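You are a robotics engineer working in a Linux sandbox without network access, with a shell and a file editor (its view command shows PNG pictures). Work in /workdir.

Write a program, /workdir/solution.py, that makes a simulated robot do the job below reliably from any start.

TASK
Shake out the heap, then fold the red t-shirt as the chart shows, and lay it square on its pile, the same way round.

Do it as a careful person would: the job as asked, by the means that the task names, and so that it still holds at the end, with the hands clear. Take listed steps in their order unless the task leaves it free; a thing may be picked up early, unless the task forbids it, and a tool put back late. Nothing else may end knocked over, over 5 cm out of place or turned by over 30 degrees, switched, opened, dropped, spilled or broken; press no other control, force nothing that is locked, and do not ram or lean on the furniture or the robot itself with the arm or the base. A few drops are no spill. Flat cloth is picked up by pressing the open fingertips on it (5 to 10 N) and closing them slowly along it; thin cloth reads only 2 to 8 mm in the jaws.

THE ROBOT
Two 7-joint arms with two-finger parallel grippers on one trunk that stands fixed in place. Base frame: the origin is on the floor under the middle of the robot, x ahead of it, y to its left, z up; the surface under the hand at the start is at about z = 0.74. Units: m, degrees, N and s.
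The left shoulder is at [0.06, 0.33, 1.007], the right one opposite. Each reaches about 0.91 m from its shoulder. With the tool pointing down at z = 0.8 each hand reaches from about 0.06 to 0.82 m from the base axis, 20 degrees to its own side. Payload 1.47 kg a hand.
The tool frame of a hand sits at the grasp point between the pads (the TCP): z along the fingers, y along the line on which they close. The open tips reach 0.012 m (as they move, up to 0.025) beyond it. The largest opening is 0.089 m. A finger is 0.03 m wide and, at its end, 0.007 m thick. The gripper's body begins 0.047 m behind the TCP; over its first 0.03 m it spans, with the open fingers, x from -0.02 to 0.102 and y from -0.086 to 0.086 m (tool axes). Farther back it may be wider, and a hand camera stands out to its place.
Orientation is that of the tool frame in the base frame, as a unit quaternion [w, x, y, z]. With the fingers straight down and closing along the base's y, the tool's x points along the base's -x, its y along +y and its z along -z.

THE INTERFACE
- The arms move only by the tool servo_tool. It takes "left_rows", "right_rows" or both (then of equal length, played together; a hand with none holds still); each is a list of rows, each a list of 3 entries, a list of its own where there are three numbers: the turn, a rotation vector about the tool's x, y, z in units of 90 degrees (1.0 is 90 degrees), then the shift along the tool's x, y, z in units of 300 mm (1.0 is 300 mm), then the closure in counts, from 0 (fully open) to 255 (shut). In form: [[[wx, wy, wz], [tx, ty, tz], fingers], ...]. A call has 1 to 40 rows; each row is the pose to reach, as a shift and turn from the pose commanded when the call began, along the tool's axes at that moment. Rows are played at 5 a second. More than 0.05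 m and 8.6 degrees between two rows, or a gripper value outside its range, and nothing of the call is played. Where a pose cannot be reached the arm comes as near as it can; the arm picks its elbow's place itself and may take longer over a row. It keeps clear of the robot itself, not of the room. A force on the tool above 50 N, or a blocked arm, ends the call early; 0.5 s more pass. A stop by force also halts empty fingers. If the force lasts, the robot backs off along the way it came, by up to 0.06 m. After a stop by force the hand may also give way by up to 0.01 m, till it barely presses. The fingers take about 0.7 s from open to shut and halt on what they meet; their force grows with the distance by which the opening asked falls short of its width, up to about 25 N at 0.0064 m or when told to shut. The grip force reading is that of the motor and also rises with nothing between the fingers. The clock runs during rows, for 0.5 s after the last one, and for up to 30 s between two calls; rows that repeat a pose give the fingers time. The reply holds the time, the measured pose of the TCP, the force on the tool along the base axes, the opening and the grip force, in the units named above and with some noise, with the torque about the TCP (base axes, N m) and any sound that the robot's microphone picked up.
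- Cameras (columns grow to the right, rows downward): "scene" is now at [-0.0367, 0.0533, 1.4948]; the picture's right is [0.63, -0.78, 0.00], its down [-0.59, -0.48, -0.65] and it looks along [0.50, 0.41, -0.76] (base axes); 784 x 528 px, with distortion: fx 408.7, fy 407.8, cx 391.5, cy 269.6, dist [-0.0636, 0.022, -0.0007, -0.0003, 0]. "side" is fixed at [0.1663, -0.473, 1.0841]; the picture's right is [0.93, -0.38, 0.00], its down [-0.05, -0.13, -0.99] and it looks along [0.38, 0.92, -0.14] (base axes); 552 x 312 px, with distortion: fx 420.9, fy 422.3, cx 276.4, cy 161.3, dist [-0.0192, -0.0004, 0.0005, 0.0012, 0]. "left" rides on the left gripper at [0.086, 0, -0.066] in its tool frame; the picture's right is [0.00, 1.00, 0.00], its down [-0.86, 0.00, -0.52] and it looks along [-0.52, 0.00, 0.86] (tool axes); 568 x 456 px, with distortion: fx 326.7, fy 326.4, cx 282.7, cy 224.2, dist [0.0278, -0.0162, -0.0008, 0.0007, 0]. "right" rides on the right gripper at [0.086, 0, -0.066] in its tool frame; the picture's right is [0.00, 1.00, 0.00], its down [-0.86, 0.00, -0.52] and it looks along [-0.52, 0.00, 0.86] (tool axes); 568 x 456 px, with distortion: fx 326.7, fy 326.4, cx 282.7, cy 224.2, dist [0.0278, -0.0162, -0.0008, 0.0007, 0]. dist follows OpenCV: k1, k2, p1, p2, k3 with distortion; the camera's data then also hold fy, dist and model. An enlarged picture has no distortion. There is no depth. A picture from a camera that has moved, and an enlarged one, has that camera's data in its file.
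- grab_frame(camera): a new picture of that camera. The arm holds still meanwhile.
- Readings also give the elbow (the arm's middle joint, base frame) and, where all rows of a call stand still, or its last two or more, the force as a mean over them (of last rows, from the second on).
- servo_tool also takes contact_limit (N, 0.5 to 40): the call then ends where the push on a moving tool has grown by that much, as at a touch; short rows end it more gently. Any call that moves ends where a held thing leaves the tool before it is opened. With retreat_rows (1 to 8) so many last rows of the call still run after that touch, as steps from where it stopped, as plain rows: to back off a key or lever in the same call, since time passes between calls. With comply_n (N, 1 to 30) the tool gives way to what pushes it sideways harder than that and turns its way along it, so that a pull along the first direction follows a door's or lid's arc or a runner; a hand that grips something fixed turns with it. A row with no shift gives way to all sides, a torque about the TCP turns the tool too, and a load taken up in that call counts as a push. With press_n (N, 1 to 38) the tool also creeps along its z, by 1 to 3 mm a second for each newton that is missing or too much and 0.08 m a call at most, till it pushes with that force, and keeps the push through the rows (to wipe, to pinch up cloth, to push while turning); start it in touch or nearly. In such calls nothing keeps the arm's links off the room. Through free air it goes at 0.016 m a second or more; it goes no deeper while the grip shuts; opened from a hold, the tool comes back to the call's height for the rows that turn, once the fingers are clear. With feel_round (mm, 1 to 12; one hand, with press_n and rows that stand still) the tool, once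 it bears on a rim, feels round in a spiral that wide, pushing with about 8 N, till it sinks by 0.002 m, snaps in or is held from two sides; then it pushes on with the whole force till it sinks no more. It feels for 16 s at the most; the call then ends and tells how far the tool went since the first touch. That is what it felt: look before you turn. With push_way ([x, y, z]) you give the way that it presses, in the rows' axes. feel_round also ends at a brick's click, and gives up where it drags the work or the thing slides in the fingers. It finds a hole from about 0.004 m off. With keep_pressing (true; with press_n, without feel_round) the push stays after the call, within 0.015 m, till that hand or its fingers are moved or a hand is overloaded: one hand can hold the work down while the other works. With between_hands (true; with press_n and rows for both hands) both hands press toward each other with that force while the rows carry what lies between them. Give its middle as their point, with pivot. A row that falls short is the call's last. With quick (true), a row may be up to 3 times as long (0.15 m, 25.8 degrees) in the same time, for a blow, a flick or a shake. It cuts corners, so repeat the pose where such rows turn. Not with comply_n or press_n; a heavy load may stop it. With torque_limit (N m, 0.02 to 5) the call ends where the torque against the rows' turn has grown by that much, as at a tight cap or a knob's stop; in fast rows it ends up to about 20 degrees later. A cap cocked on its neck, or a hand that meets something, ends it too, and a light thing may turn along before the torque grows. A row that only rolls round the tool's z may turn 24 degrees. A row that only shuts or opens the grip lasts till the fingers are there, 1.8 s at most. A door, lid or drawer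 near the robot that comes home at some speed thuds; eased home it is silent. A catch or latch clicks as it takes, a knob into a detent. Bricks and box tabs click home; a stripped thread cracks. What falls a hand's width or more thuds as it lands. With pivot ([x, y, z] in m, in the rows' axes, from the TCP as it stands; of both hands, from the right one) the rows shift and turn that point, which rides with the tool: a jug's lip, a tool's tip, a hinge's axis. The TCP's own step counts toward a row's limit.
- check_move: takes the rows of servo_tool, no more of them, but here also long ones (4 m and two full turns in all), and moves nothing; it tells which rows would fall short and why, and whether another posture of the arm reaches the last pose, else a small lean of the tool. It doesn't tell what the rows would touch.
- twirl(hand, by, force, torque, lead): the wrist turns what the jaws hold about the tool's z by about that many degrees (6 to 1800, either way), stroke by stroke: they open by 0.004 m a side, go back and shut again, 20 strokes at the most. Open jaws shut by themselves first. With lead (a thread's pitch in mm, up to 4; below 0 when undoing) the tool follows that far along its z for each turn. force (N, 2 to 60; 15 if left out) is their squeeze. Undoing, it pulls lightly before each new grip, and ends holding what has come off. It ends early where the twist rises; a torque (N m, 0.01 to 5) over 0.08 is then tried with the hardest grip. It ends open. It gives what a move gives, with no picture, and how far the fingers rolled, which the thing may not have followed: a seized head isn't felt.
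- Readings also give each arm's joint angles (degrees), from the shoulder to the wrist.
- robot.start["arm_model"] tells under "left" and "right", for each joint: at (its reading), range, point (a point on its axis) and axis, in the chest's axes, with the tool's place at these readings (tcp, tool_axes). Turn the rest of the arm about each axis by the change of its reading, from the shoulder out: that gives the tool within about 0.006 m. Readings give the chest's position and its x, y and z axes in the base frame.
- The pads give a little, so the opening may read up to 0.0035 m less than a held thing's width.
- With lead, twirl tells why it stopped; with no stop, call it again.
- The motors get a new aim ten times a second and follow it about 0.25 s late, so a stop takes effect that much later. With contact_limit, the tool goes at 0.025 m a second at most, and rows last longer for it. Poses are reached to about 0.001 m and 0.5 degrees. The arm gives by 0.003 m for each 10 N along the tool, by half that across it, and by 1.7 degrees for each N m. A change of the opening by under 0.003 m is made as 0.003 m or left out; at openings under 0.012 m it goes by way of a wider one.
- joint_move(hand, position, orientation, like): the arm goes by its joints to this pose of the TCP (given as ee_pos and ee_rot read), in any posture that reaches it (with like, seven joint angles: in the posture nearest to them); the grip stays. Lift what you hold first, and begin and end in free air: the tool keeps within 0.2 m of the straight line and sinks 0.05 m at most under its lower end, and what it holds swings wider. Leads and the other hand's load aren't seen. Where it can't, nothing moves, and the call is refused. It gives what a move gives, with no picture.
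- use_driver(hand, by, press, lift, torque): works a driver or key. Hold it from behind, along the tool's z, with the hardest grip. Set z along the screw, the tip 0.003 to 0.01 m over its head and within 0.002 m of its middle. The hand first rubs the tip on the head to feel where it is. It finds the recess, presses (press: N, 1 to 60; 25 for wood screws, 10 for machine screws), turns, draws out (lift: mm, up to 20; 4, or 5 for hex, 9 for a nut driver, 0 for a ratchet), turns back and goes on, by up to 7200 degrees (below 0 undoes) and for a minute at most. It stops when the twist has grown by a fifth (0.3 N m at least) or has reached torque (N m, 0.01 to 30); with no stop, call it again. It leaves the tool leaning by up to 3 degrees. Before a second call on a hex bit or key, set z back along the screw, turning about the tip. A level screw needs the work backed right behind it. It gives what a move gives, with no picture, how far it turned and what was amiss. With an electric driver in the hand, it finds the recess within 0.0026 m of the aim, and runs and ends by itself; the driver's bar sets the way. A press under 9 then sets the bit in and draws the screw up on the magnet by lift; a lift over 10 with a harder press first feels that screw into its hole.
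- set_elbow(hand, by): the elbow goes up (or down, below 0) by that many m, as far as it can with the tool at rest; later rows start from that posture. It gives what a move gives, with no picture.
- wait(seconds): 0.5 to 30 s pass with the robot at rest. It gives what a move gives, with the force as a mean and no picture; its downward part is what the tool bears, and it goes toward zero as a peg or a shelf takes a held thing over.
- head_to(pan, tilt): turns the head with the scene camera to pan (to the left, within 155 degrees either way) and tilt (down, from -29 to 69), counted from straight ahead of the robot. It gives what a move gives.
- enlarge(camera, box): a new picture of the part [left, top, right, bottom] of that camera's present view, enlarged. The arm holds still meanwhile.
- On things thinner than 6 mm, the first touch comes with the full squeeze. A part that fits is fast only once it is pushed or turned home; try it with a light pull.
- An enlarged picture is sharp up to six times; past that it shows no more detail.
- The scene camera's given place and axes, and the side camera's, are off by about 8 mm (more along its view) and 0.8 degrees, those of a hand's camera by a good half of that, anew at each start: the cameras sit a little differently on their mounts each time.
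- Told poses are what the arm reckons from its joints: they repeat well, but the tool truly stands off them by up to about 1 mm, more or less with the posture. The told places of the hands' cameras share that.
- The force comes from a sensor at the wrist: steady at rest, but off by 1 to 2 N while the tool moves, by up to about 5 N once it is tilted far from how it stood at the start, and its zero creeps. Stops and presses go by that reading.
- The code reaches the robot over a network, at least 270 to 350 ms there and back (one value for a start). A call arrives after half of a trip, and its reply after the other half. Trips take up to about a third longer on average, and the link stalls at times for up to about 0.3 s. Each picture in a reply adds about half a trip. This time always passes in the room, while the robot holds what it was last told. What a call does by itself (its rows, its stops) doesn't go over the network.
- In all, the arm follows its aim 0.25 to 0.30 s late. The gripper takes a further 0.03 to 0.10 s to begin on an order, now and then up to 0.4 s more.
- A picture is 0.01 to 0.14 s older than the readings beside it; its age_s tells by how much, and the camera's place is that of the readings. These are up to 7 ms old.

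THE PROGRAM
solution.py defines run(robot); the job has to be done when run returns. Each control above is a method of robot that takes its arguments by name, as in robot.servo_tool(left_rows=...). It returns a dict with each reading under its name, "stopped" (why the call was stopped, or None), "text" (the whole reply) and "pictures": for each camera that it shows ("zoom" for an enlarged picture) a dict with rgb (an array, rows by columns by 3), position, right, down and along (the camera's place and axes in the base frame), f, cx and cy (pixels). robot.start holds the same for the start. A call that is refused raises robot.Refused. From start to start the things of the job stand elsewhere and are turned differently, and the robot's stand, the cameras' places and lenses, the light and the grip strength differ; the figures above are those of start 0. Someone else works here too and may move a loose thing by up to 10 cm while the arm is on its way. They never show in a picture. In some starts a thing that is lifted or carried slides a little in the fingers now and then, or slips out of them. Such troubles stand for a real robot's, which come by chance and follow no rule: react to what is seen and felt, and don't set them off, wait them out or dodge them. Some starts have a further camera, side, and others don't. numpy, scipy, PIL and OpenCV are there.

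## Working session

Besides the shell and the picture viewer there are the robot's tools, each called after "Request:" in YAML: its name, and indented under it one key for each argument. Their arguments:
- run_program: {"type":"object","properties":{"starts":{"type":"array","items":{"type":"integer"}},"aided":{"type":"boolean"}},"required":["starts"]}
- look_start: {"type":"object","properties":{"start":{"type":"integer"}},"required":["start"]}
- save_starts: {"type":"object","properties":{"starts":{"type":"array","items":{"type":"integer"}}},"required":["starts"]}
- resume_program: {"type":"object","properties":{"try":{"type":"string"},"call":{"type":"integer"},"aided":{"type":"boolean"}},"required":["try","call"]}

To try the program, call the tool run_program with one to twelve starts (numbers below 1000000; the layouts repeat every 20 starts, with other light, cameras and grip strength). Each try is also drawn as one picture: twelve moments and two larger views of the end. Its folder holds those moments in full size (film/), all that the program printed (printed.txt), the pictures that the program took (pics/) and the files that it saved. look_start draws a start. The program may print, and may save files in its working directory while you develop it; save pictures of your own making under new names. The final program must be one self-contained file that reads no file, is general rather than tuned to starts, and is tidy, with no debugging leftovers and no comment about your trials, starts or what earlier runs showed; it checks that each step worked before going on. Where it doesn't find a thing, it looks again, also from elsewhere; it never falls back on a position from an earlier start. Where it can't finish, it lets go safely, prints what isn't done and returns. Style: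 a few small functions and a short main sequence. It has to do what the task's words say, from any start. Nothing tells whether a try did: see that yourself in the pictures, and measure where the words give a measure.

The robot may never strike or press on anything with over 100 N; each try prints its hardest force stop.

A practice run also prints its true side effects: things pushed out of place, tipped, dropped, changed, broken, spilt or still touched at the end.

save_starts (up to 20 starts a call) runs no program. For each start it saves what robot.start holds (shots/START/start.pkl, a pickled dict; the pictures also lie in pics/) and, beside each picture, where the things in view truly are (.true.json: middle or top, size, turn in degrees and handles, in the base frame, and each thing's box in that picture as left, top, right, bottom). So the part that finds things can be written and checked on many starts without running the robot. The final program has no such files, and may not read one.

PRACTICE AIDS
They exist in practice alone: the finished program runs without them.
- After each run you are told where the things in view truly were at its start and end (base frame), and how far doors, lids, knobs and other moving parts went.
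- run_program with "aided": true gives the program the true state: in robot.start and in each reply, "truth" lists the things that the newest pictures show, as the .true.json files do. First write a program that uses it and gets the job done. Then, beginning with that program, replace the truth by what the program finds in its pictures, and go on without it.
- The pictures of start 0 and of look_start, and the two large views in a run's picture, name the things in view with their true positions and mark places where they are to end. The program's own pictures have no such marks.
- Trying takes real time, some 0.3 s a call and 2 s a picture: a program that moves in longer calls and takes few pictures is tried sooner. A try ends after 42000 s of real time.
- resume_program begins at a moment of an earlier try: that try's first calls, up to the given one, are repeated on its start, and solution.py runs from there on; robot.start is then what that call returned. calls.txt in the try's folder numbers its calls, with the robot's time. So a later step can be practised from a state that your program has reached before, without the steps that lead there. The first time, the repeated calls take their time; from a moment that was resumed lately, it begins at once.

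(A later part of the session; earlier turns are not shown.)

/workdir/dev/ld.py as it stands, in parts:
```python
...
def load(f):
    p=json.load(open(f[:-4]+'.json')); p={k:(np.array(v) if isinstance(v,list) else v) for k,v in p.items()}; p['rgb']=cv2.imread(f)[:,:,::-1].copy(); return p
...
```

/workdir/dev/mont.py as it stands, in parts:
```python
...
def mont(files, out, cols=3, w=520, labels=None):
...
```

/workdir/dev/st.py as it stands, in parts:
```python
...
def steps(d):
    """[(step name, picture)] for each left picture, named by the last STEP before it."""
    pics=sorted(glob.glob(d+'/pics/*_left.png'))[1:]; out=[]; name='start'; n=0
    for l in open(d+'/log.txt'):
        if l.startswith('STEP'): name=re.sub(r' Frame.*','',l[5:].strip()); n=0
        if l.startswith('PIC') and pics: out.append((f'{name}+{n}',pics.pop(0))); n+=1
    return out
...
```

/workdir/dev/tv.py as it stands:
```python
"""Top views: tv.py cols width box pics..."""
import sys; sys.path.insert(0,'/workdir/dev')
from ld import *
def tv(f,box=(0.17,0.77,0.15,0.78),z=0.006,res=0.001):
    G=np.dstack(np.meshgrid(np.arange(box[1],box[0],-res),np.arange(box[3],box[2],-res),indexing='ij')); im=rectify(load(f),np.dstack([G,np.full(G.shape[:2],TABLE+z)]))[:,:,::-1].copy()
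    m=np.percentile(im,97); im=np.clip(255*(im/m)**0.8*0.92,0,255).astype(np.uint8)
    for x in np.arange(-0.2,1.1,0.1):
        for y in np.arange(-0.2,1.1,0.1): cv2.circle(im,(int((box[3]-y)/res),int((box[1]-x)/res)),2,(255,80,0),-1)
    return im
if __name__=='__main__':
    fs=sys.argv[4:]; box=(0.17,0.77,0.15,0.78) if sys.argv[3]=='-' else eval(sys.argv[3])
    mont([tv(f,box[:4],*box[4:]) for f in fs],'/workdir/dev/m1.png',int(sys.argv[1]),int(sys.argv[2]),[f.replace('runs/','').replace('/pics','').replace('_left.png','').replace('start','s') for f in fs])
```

```bash
cd /workdir; grep -v "^  t" runs/010_start5/log.txt | cut -c1-330 | tail -32; cat dev/mock.py | head -120
```

```text
fold_in [0.402 0.135] (np.float64(0.40499999999999997), np.float64(0.15)) flap 0.04
PIC
      truth [[0.621, 0.362, 0.747], [0.615, 0.172, 0.744], [0.294, 0.113, 0.75], [0.333, 0.355, 0.76]] neck [0.211, 0.352, 0.742] open 0.75 top 0.776 {}
  jump left 137.4 [ -5. -24. -14.  98.   2.  82. -19.]
   widths 1 [97, 95, 95, 98, 98, 100, 103, 103, 102, 102, 100, 94, 89, 83] ends -0.007 0.429
   widths -1 [128, 134, 224, 236, 181, 151, 152, 150, 150, 149, 149, 149, 148, 148] ends -0.007 0.429
STEP side -1 Frame(origin=array([0.203, 0.354]), angle=np.float64(-4.4981490617230095))
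fold_in [ 0.118 -0.236] [ 0.128 -0.236] flap 0.126
PIC
      truth [[0.62, 0.363, 0.748], [0.613, 0.174, 0.752], [0.336, 0.377, 0.769], [0.335, 0.369, 0.754]] neck [0.212, 0.361, 0.742] open 0.61 top 0.779 {}
fold_in [ 0.403 -0.149] (np.float64(0.407), np.float64(0.15)) flap 0.04
PIC
      truth [[0.622, 0.365, 0.751], [0.62, 0.286, 0.758], [0.34, 0.375, 0.769], [0.335, 0.369, 0.754]] neck [0.212, 0.361, 0.742] open 0.58 top 0.776 {}
   widths 1 [107, 107, 105, 106, 106, 111, 111, 109, 110, 108, 104, 99, 93, 85] ends -0.006 0.431
   widths -1 [78, 84, 91, 93, 97, 101, 102, 102, 101, 101, 99, 96, 92, 90] ends -0.006 0.431
      truth [[0.622, 0.365, 0.751], [0.62, 0.286, 0.758], [0.34, 0.375, 0.769], [0.335, 0.369, 0.754]] neck [0.212, 0.361, 0.742] open 0.58 top 0.776 {}
STEP hem fold
spots [array([0.429, 0.067]), array([ 0.43 , -0.066])]
PIC
      truth [[0.232, 0.39, 0.747], [0.229, 0.311, 0.75], [0.344, 0.373, 0.762], [0.339, 0.366, 0.754]] neck [0.218, 0.362, 0.742] open 0.29 top 0.785 {}
      truth [[0.232, 0.39, 0.747], [0.229, 0.311, 0.75], [0.344, 0.373, 0.762], [0.339, 0.366, 0.754]] neck [0.218, 0.362, 0.742] open 0.29 top 0.785 {}
STEP turn
spots [array([0.214, 0.081]), array([ 0.209, -0.089])]
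packet [ 0.002 -0.118] [0.219 0.111] held [ 0.067 -0.001] hang 0.17564674909086217
      truth [[0.563, 0.098, 0.838], [0.539, -0.032, 0.843], [0.566, 0.057, 0.939], [0.572, 0.049, 0.929]] neck [0.57, 0.037, 0.822] open 0.1 top 1.042 {}
      truth [[0.567, 0.097, 0.837], [0.543, -0.032, 0.842], [0.568, 0.057, 0.939], [0.574, 0.049, 0.929]] neck [0.576, 0.036, 0.821] open 0.1 top 1.041 {}
      truth [[0.55, 0.113, 0.801], [0.536, -0.036, 0.804], [0.456, 0.067, 0.795], [0.477, 0.06, 0.797]] neck [0.563, 0.034, 0.792] open 0.26 top 0.833 {}
STEP end
PIC
      truth [[0.547, 0.112, 0.802], [0.536, -0.037, 0.803], [0.455, 0.068, 0.795], [0.472, 0.058, 0.796]] neck [0.559, 0.034, 0.791] open 0.3 top 0.822 {}
      truth [[0.547, 0.112, 0.802], [0.536, -0.037, 0.803], [0.455, 0.068, 0.795], [0.472, 0.058, 0.796]] neck [0.559, 0.034, 0.791] open 0.3 top 0.822 {}
      truth [[0.547, 0.112, 0.802], [0.536, -0.037, 0.803], [0.455, 0.068, 0.795], [0.472, 0.058, 0.796]] neck [0.559, 0.034, 0.791] open 0.3 top 0.822 {}
"""Stand-in robot + cloth + cameras for development."""
import sys, os, pickle, json, runpy, time, numpy as np, cv2
sys.path.insert(0,'/workdir/dev')
from kin import *
from cloth import *
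from scipy.spatial.transform import Slerp
H=('left','right')
GS=[0,80,130,170,210,255]
ext=lambda g:float(np.interp(g,GS,[0.0122,0.0208,0.0237,0.0249,0.0253,0.0245])); opn=lambda g:float(np.interp(g,GS,[0.089,0.061,0.0435,0.0296,0.0155,0]))
g_of=lambda o:float(np.interp(-o,[-0.089,-0.061,-0.0435,-0.0296,-0.0155,0],GS))
def rz(a): return Rot.from_euler('z',a,degrees=True).as_matrix()
def texture():
    t=np.zeros((2,450,480,3),np.uint8); t[:]=(178,52,46); px=lambda p:np.int32(np.round(np.array(p)*[1000,-1000]+[240,10]))
    for k in (0,1):
        cv2.line(t[k],px((-.15,-.407)),px((.15,-.407)),(150,40,38),2); cv2.ellipse(t[k],px((0,0)),(62,55 if k==0 else 30),0,0,180,(150,40,38),2)
    cv2.fillPoly(t[0],[px([(-.023,-.085),(.023,-.085),(.01,-.137),(-.01,-.137)])],(225,210,195)); cv2.circle(t[0],px((0,-.147)),11,(205,165,50),-1)
    cv2.putText(t[0],'JUNIORS',px((-.042,-.192)),0,0.66,(220,195,180),3); return t
TEX=texture()
BOXT=i32([[0,1,3],[0,3,2],[4,5,7],[4,7,6],[0,1,5],[0,5,4],[2,3,7],[2,7,6],[0,2,6],[0,6,4],[1,3,7],[1,7,5]]); BOXV=np.array([[x,y,z] for z in(-1,1) for y in(-1,1) for x in(-1,1)],float)
def heap(c,seed):
    rng=np.random.default_rng(seed); X=c.P*[1,1,c.h*0.55]+[0,0.17,0.003]; like=seed<100
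    if seed>=200:
        if seed%2: X=X*[-1,1,-1]+[0,0,0.006]
        return (X+[0,0.04,0])@rz(-105).T+[0.02,0.05,0]
    if seed%2 and not like: X=X*[-1,1,-1]+[0,0,0.006]
    c.set(X+ORG); c.boxes([]); go=lambda n:[c.advance() for _ in range(n)]
    if like:
        ks=[np.linalg.norm(c.P[:,:2]-[k*0.2,-0.146+rng.uniform(-.02,.02)],axis=1)<0.016 for k in(-1,1)]
        for v,n in (((-0.01,0,0.3),120),((0,0,0),40),((-0.005,0.02,-0.3),112)):
            for k,m in zip((-1,1),ks): c.w[m]=0; c.kv[m,:3]=np.array(v)*[k,1,1]
            go(n)
    else:
        k=np.linalg.norm(c.P[:,:2]-[rng.uniform(-.1,.1),rng.uniform(-.3,-.1)],axis=1)<0.012; c.w[k]=0
        for v,n in ((0.3,110),(-0.25,100)): c.kv[k,2]=v; go(n)
    c.w[:]=1; c.kv[:]=0; go(100)
    X=c.X-ORG; X[:,:2]-=X[:,:2].mean(0); return X@rz(120).T
class Refused(Exception): pass
class Mock:
    Refused=Refused
    def __init__(s,i,seed=0,turn=None,state=None,slip=0,**kw):
        s.rng=np.random.default_rng(i*100+seed); s.start=pickle.load(open(f'/workdir/shots/{i%20}/start.pkl','rb')); s.pics0=s.start['pictures']; s.slip=slip
        s.things=json.load(open(f'/workdir/shots/{i%20}/pics/000_scene.true.json'))['things']
        s.pile=[t for t in s.things if t['name'].startswith(('folded','shirt board'))]
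        s.c=Cloth(**{**dict(bend=0.012),**kw}); s.t=0; s.n=0; s.head=s.start['head pan, tilt']; s.head0=list(s.head); s.film=[]; s.maxf=0; s.calm=0; s.busy=0
        if state is None:
            f=f'/workdir/dev/heap{seed}.npy'
            if not os.path.exists(f): np.save(f,heap(s.c,seed))
            if turn is None: turn=0
            state=np.load(f)@rz(turn).T+[0.44,0.43,0.74]
        s.c.set(state)
        s.q={h:np.array(s.start[h+'_joint angles']) for h in H}; s.cmd={h:fk(h,s.q[h]) for h in H}; s.cur={h:[np.r_[s.cmd[h][0],s.cmd[h][1].ravel()]]*2 for h in H}
        s.g={h:0. for h in H}; s.gc={h:0. for h in H}; s.held={h:None for h in H}; s.under={h:None for h in H}; s.gmax={h:255 for h in H}; s.fb={}
        s.cerr={k:(s.rng.normal(0,0.0025,3),Rot.from_rotvec(s.rng.normal(0,0.0045,3)).as_matrix()) for k in('left','right','scene','side')}
        s.pb=[(np.array(t['centre'])*[1,1,0]+[0,0,np.mean(t['foot_top_z'])],rz(t['yaw']),np.r_[t['size'][:2],np.ptp(t['foot_top_z'])]/2,np.zeros(3),0.6,True) for t in s.pile]
        s.start.update(s.reply()); s.start['pictures']={k:s.render(k) for k in s.pics0}
    def pose(s,h):
        a=s.cur[h][1]; U,_,V=np.linalg.svd(a[3:].reshape(3,3)); return a[:3].copy(),U@V
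    def fingers(s,h):
        p,R=s.pose(h); o=opn(s.g[h]); L=ext(s.g[h])
        return [(p+R@[0,k*(o/2+0.0035),L-0.025],R,np.array([0.014,0.0035,0.025])) for k in(-1,1)]
    def ground(s,p):
        z=0.74
        for o,R,hs,*_ in s.pb:
            if np.all(np.abs((p-o)@R)[:2]<hs[:2]): z=max(z,o[2]+hs[2])
        return z
    def low(s,h):
        pts=np.concatenate([o+(BOXV[4:]*hs)@R.T for o,R,hs in s.fingers(h)]); return min(p[2]-s.ground(p) for p in pts)
    def layers(s,ids):
        if not len(ids): return 0
        from scipy.sparse.csgraph import connected_components
        P=s.c.P[ids]*[1,1,0.1]; return connected_components(np.linalg.norm(P[:,None]-P,axis=2)<0.02)[0]
    def tick(s,aim):
        c=s.c; dt=0.01; s.t+=dt; X=None; bs=list(s.pb); c.kv[:]=0; near=False; c.lift=None
        for h in H:
            a,b=s.cur[h]; a=a+(np.r_[aim[h][0],aim[h][1].ravel()]-a)*0.1; b=b+(a-b)*0.1; s.cur[h]=[a,b]
            if X is None: X=c.X
            if s.held[h] is None and np.abs(X-b[:3]).max(1).min()>0.09:
                s.g[h]+=np.clip(s.gc[h]-s.g[h],-3.6,3.6); s.fb[h]=None
                if b[2]<0.83: s.maxf=max(s.maxf,-s.low(h)*3300)
                continue
            near=True; p,R=s.pose(h); g0=s.g[h]; s.g[h]=min(g0+np.clip(s.gc[h]-g0,-3.6,3.6),s.gmax[h]); g=s.g[h]; fb=s.fingers(h); old=s.fb.get(h) or fb; s.fb[h]=fb
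            if p[2]<0.83: s.maxf=max(s.maxf,-s.low(h)*3300)
            L=(X-p)@R; o=opn(g); e=ext(g)
            if g>g0 and s.held[h] is None:
                if s.under[h] is None:
                    s.under[h]=[]
                    for k in(-1,1):
                        m=(np.abs(L[:,0])<0.019)&(np.abs(L[:,1]*k-o/2-0.0035)<0.0075)&(L[:,2]>e-0.004)&(L[:,2]<e+0.03); ids=np.nonzero(m)[0]
                        tipz=(p+R@[0,k*(o/2+0.0035),e])[2]
                        ids=ids[X[ids,2]>tipz-0.012] if len(ids) and X[ids,2].max()>tipz-0.0035 else ids[:0]
                        s.under[h].append((k,ids,X[ids]-(p+R@[0,k*o/2,e])))
                for k,ids,rel in s.under[h]:
                    c.w[ids]=0; c.kv[ids,:2]=((p+R@[0,k*o/2,e]+rel-X[ids])/dt*0.5)[:,:2]
                mid=np.nonzero((np.abs(L[:,0])<0.019)&(np.abs(L[:,1])<o/2)&(L[:,2]>e-0.04)&(L[:,2]<e+0.012))[0]; c.v[mid,2]+=0.14*(L[mid,2]>e-0.008)
                ins=mid[L[mid,2]<e+0.002]; n=s.layers(ins)
                if o<=max(0.006,n*0.0038) and len(ins):
                    for k,ids,rel in s.under[h]: c.w[ids]=1
                    s.under[h]=None; s.held[h]=(ins,L[ins]); s.gmax[h]=g; s.thick=getattr(s,'thick',{}); s.thick[h]=max(0.0033,n*0.002)
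            if s.under[h] is not None and (g<g0 or g>=254 or s.low(h)>0.03):
                for k,ids,rel in s.under[h]: c.w[ids]=1
                s.under[h]=None
            if s.held[h] is not None:
                ids,rel=s.held[h]
                if g<s.gmax[h]-8 or s.rng.random()<s.slip*dt: c.w[ids]=1; s.held[h]=None; s.gmax[h]=255
                else: c.w[ids]=0; c.kv[ids,:3]=(p+rel@R.T-X[ids])/dt
            for (o1,R1,hs),(o0,_,_) in zip(fb,old): bs.append((o0,R1,hs,(o1-o0)/dt,0.5,False))
        if near or s.calm<30:
            c.boxes(bs); c.advance(); s.busy+=dt; s.calm=s.calm+1 if np.percentile(np.abs(c.v[::7]).max(1),98)<0.012 else 0
        if s.filming and round(s.t*100)%50==0 and (near or s.calm<30): s.film.append(s.view())
    filming=False
    def idle(s,t):
        for _ in range(int(t*100)): s.tick(s.cmd)
    def truth(s):
        c=s.c; X=c.X; r=lambda p:np.round(p,3).tolist()
        return [dict(name='red t-shirt',centre=r(X.mean(0)),top_z=r(X[:,2].max()),lies_open=0,neck=r(X[c.vid(0,-.014)]),own_corners=[r(X[c.vid(u*k,v)]) for u,v in(HALF[5],HALF[2]) for k in(-1,1)])]+s.pile
    def reply(s,stopped=None):
        r={'time':round(s.t,1),'stopped':stopped,'text':'','pictures':{},'head pan, tilt':s.head}; T=np.zeros(3)
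        if all(s.held[h] is not None for h in H):
            a,b=[s.held[h][0] for h in H]; X=s.c.X; ex=(np.linalg.norm(X[a][:,None]-X[b],axis=2)-np.linalg.norm(s.c.P[a][:,None,:2]-s.c.P[b][:,:2],axis=2)).max()
            d=X[a].mean(0)-X[b].mean(0); T=d/np.linalg.norm(d)*max(0,ex)*350
```

```bash
cd /workdir; python3 dev/st.py 010 "ends+0,hem, swap False+0" 6 300 - 2>&1 | tail -2; python3 - <<'E'
import sys; sys.path.insert(0,'dev')
from st import *
ims=[];labs=[]
for s in (0,1,5,7,3,4,8,13):
    S=steps(f'runs/010_start{s}'); print(s,[n for n,_ in S][3:9])
    for n,p in S[4:6]+([S[6]] if s in(3,4,8,13) else []):
        ims.append(tv(p,(0.12,0.8,0.1,0.85))); labs.append(f'{s} {n}')
mont(ims,'dev/m1.png',6,300,labs)
E
```

```text
0 ['start+3', 'ends+0', 'laid+0', 'smoothed+0', 'side 1+0', 'side 1+1']
1 ['start+3', 'ends+0', 'hem, swap False+0', 'laid+0', 'smoothed+0', 'side 1+0']
5 ['start+3', 'ends+0', 'laid+0', 'smoothed+0', 'side 1+0', 'side 1+1']
7 ['start+3', 'ends+0', 'laid+0', 'smoothed+0', 'side 1+0', 'side 1+1']
3 ['start+3', 'ends+0', 'hem, swap False+0', 'laid+0', 'smoothed+0', 'side 1+0']
4 ['start+3', 'ends+0', 'hem, swap False+0', 'laid+0', 'smoothed+0', 'side 1+0']
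8 ['start+3', 'ends+0', 'hem, swap False+0', 'laid+0', 'smoothed+0', 'side 1+0']
13 ['start+3', 'ends+0', 'laid+0', 'smoothed+0', 'side 1+0', 'side 1+1']
```

View /workdir/dev/m1.png

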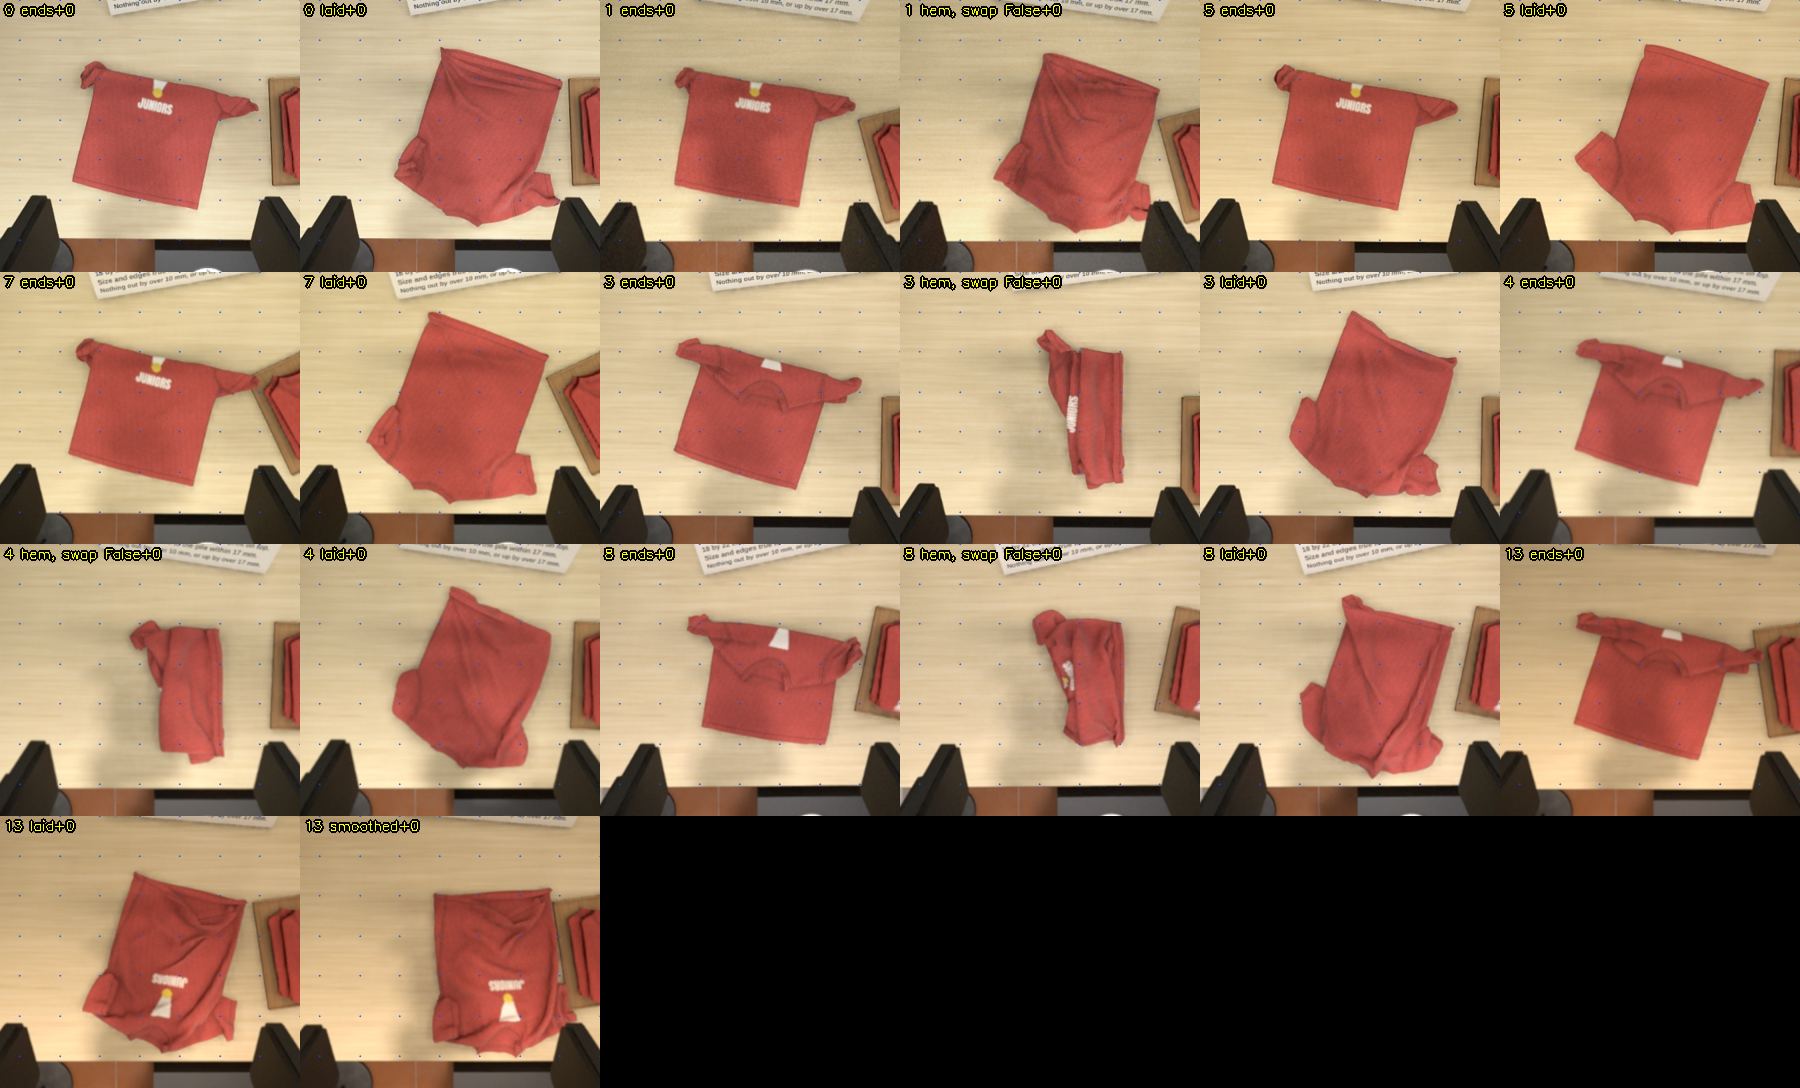

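```bash
cd /workdir; ls runs/010_start5 runs/010_start5/film | head -40; cat runs/010_start5/printed.txt | cut -c1-900 | head -20; ls runs/010_start5/pics | tail -8; python3 -c "
import json,glob
f=sorted(glob.glob('runs/010_start5/pics/*.json'))[-1]; print(f, str(json.load(open(f)))[:1500])
import json
print(json.dumps(json.load(open('shots/5/pics/000_scene.true.json'))['things'])[:2500])"
```

```text
runs/010_start5:
calls.txt
film
film.png
log.txt
pics
printed.txt
solution.py

runs/010_start5/film:
00_0s.png
01_19s.png
02_37s.png
03_57s.png
04_75s.png
05_95s.png
06_108s.png
07_130s.png
08_154s.png
09_183s.png
10_207s.png
11_219s.png
133_side.json
133_side.png
136_left.json
136_left.png
138_scene.json
138_scene.png
139_side.json
139_side.png
runs/010_start5/pics/139_side.json {'position': [0.2176, -0.4766, 1.215], 'right': [0.9534, -0.3017, 0.0], 'down': [-0.0841, -0.2658, -0.9603], 'along': [0.2897, 0.9156, -0.2788], 'f': 420.9, 'cx': 276.4, 'cy': 161.3, 'fy': 422.3, 'dist': [-0.0192, -0.0004, 0.0005, 0.0012, 0], 'model': 'radial', 'age_s': 0.059}
[{"name": "red t-shirt", "centre": [0.443, 0.434, 0.772], "corners": [[0.342, 0.485, 0.744], [0.491, 0.317, 0.748], [0.541, 0.39, 0.742], [0.372, 0.534, 0.744]], "top_z": 0.851, "own_corners": [[0.364, 0.43, 0.741], [0.436, 0.439, 0.741], [0.492, 0.336, 0.741], [0.388, 0.511, 0.741]], "lies_open": 0.2, "neck": [0.527, 0.412, 0.745], "box": [350, 228, 459, 304]}, {"name": "folded red t-shirt", "centre": [0.455, 0.039, 0.779], "size": [0.189, 0.229, 0.021], "yaw": -94.0, "tilt": 0, "foot_top_z": [0.769, 0.79], "box": [505, 309, 642, 441]}, {"name": "folded red t-shirt", "centre": [0.465, 0.039, 0.758], "size": [0.189, 0.229, 0.021], "yaw": -97.0, "tilt": 0, "foot_top_z": [0.746, 0.77], "box": [501, 317, 582, 439]}, {"name": "shirt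 board", "centre": [0.46, 0.044, 0.746], "size": [0.22, 0.27, 0.012], "yaw": -95.0, "tilt": 0, "foot_top_z": [0.74, 0.752], "box": [478, 296, 656, 468]}]
```

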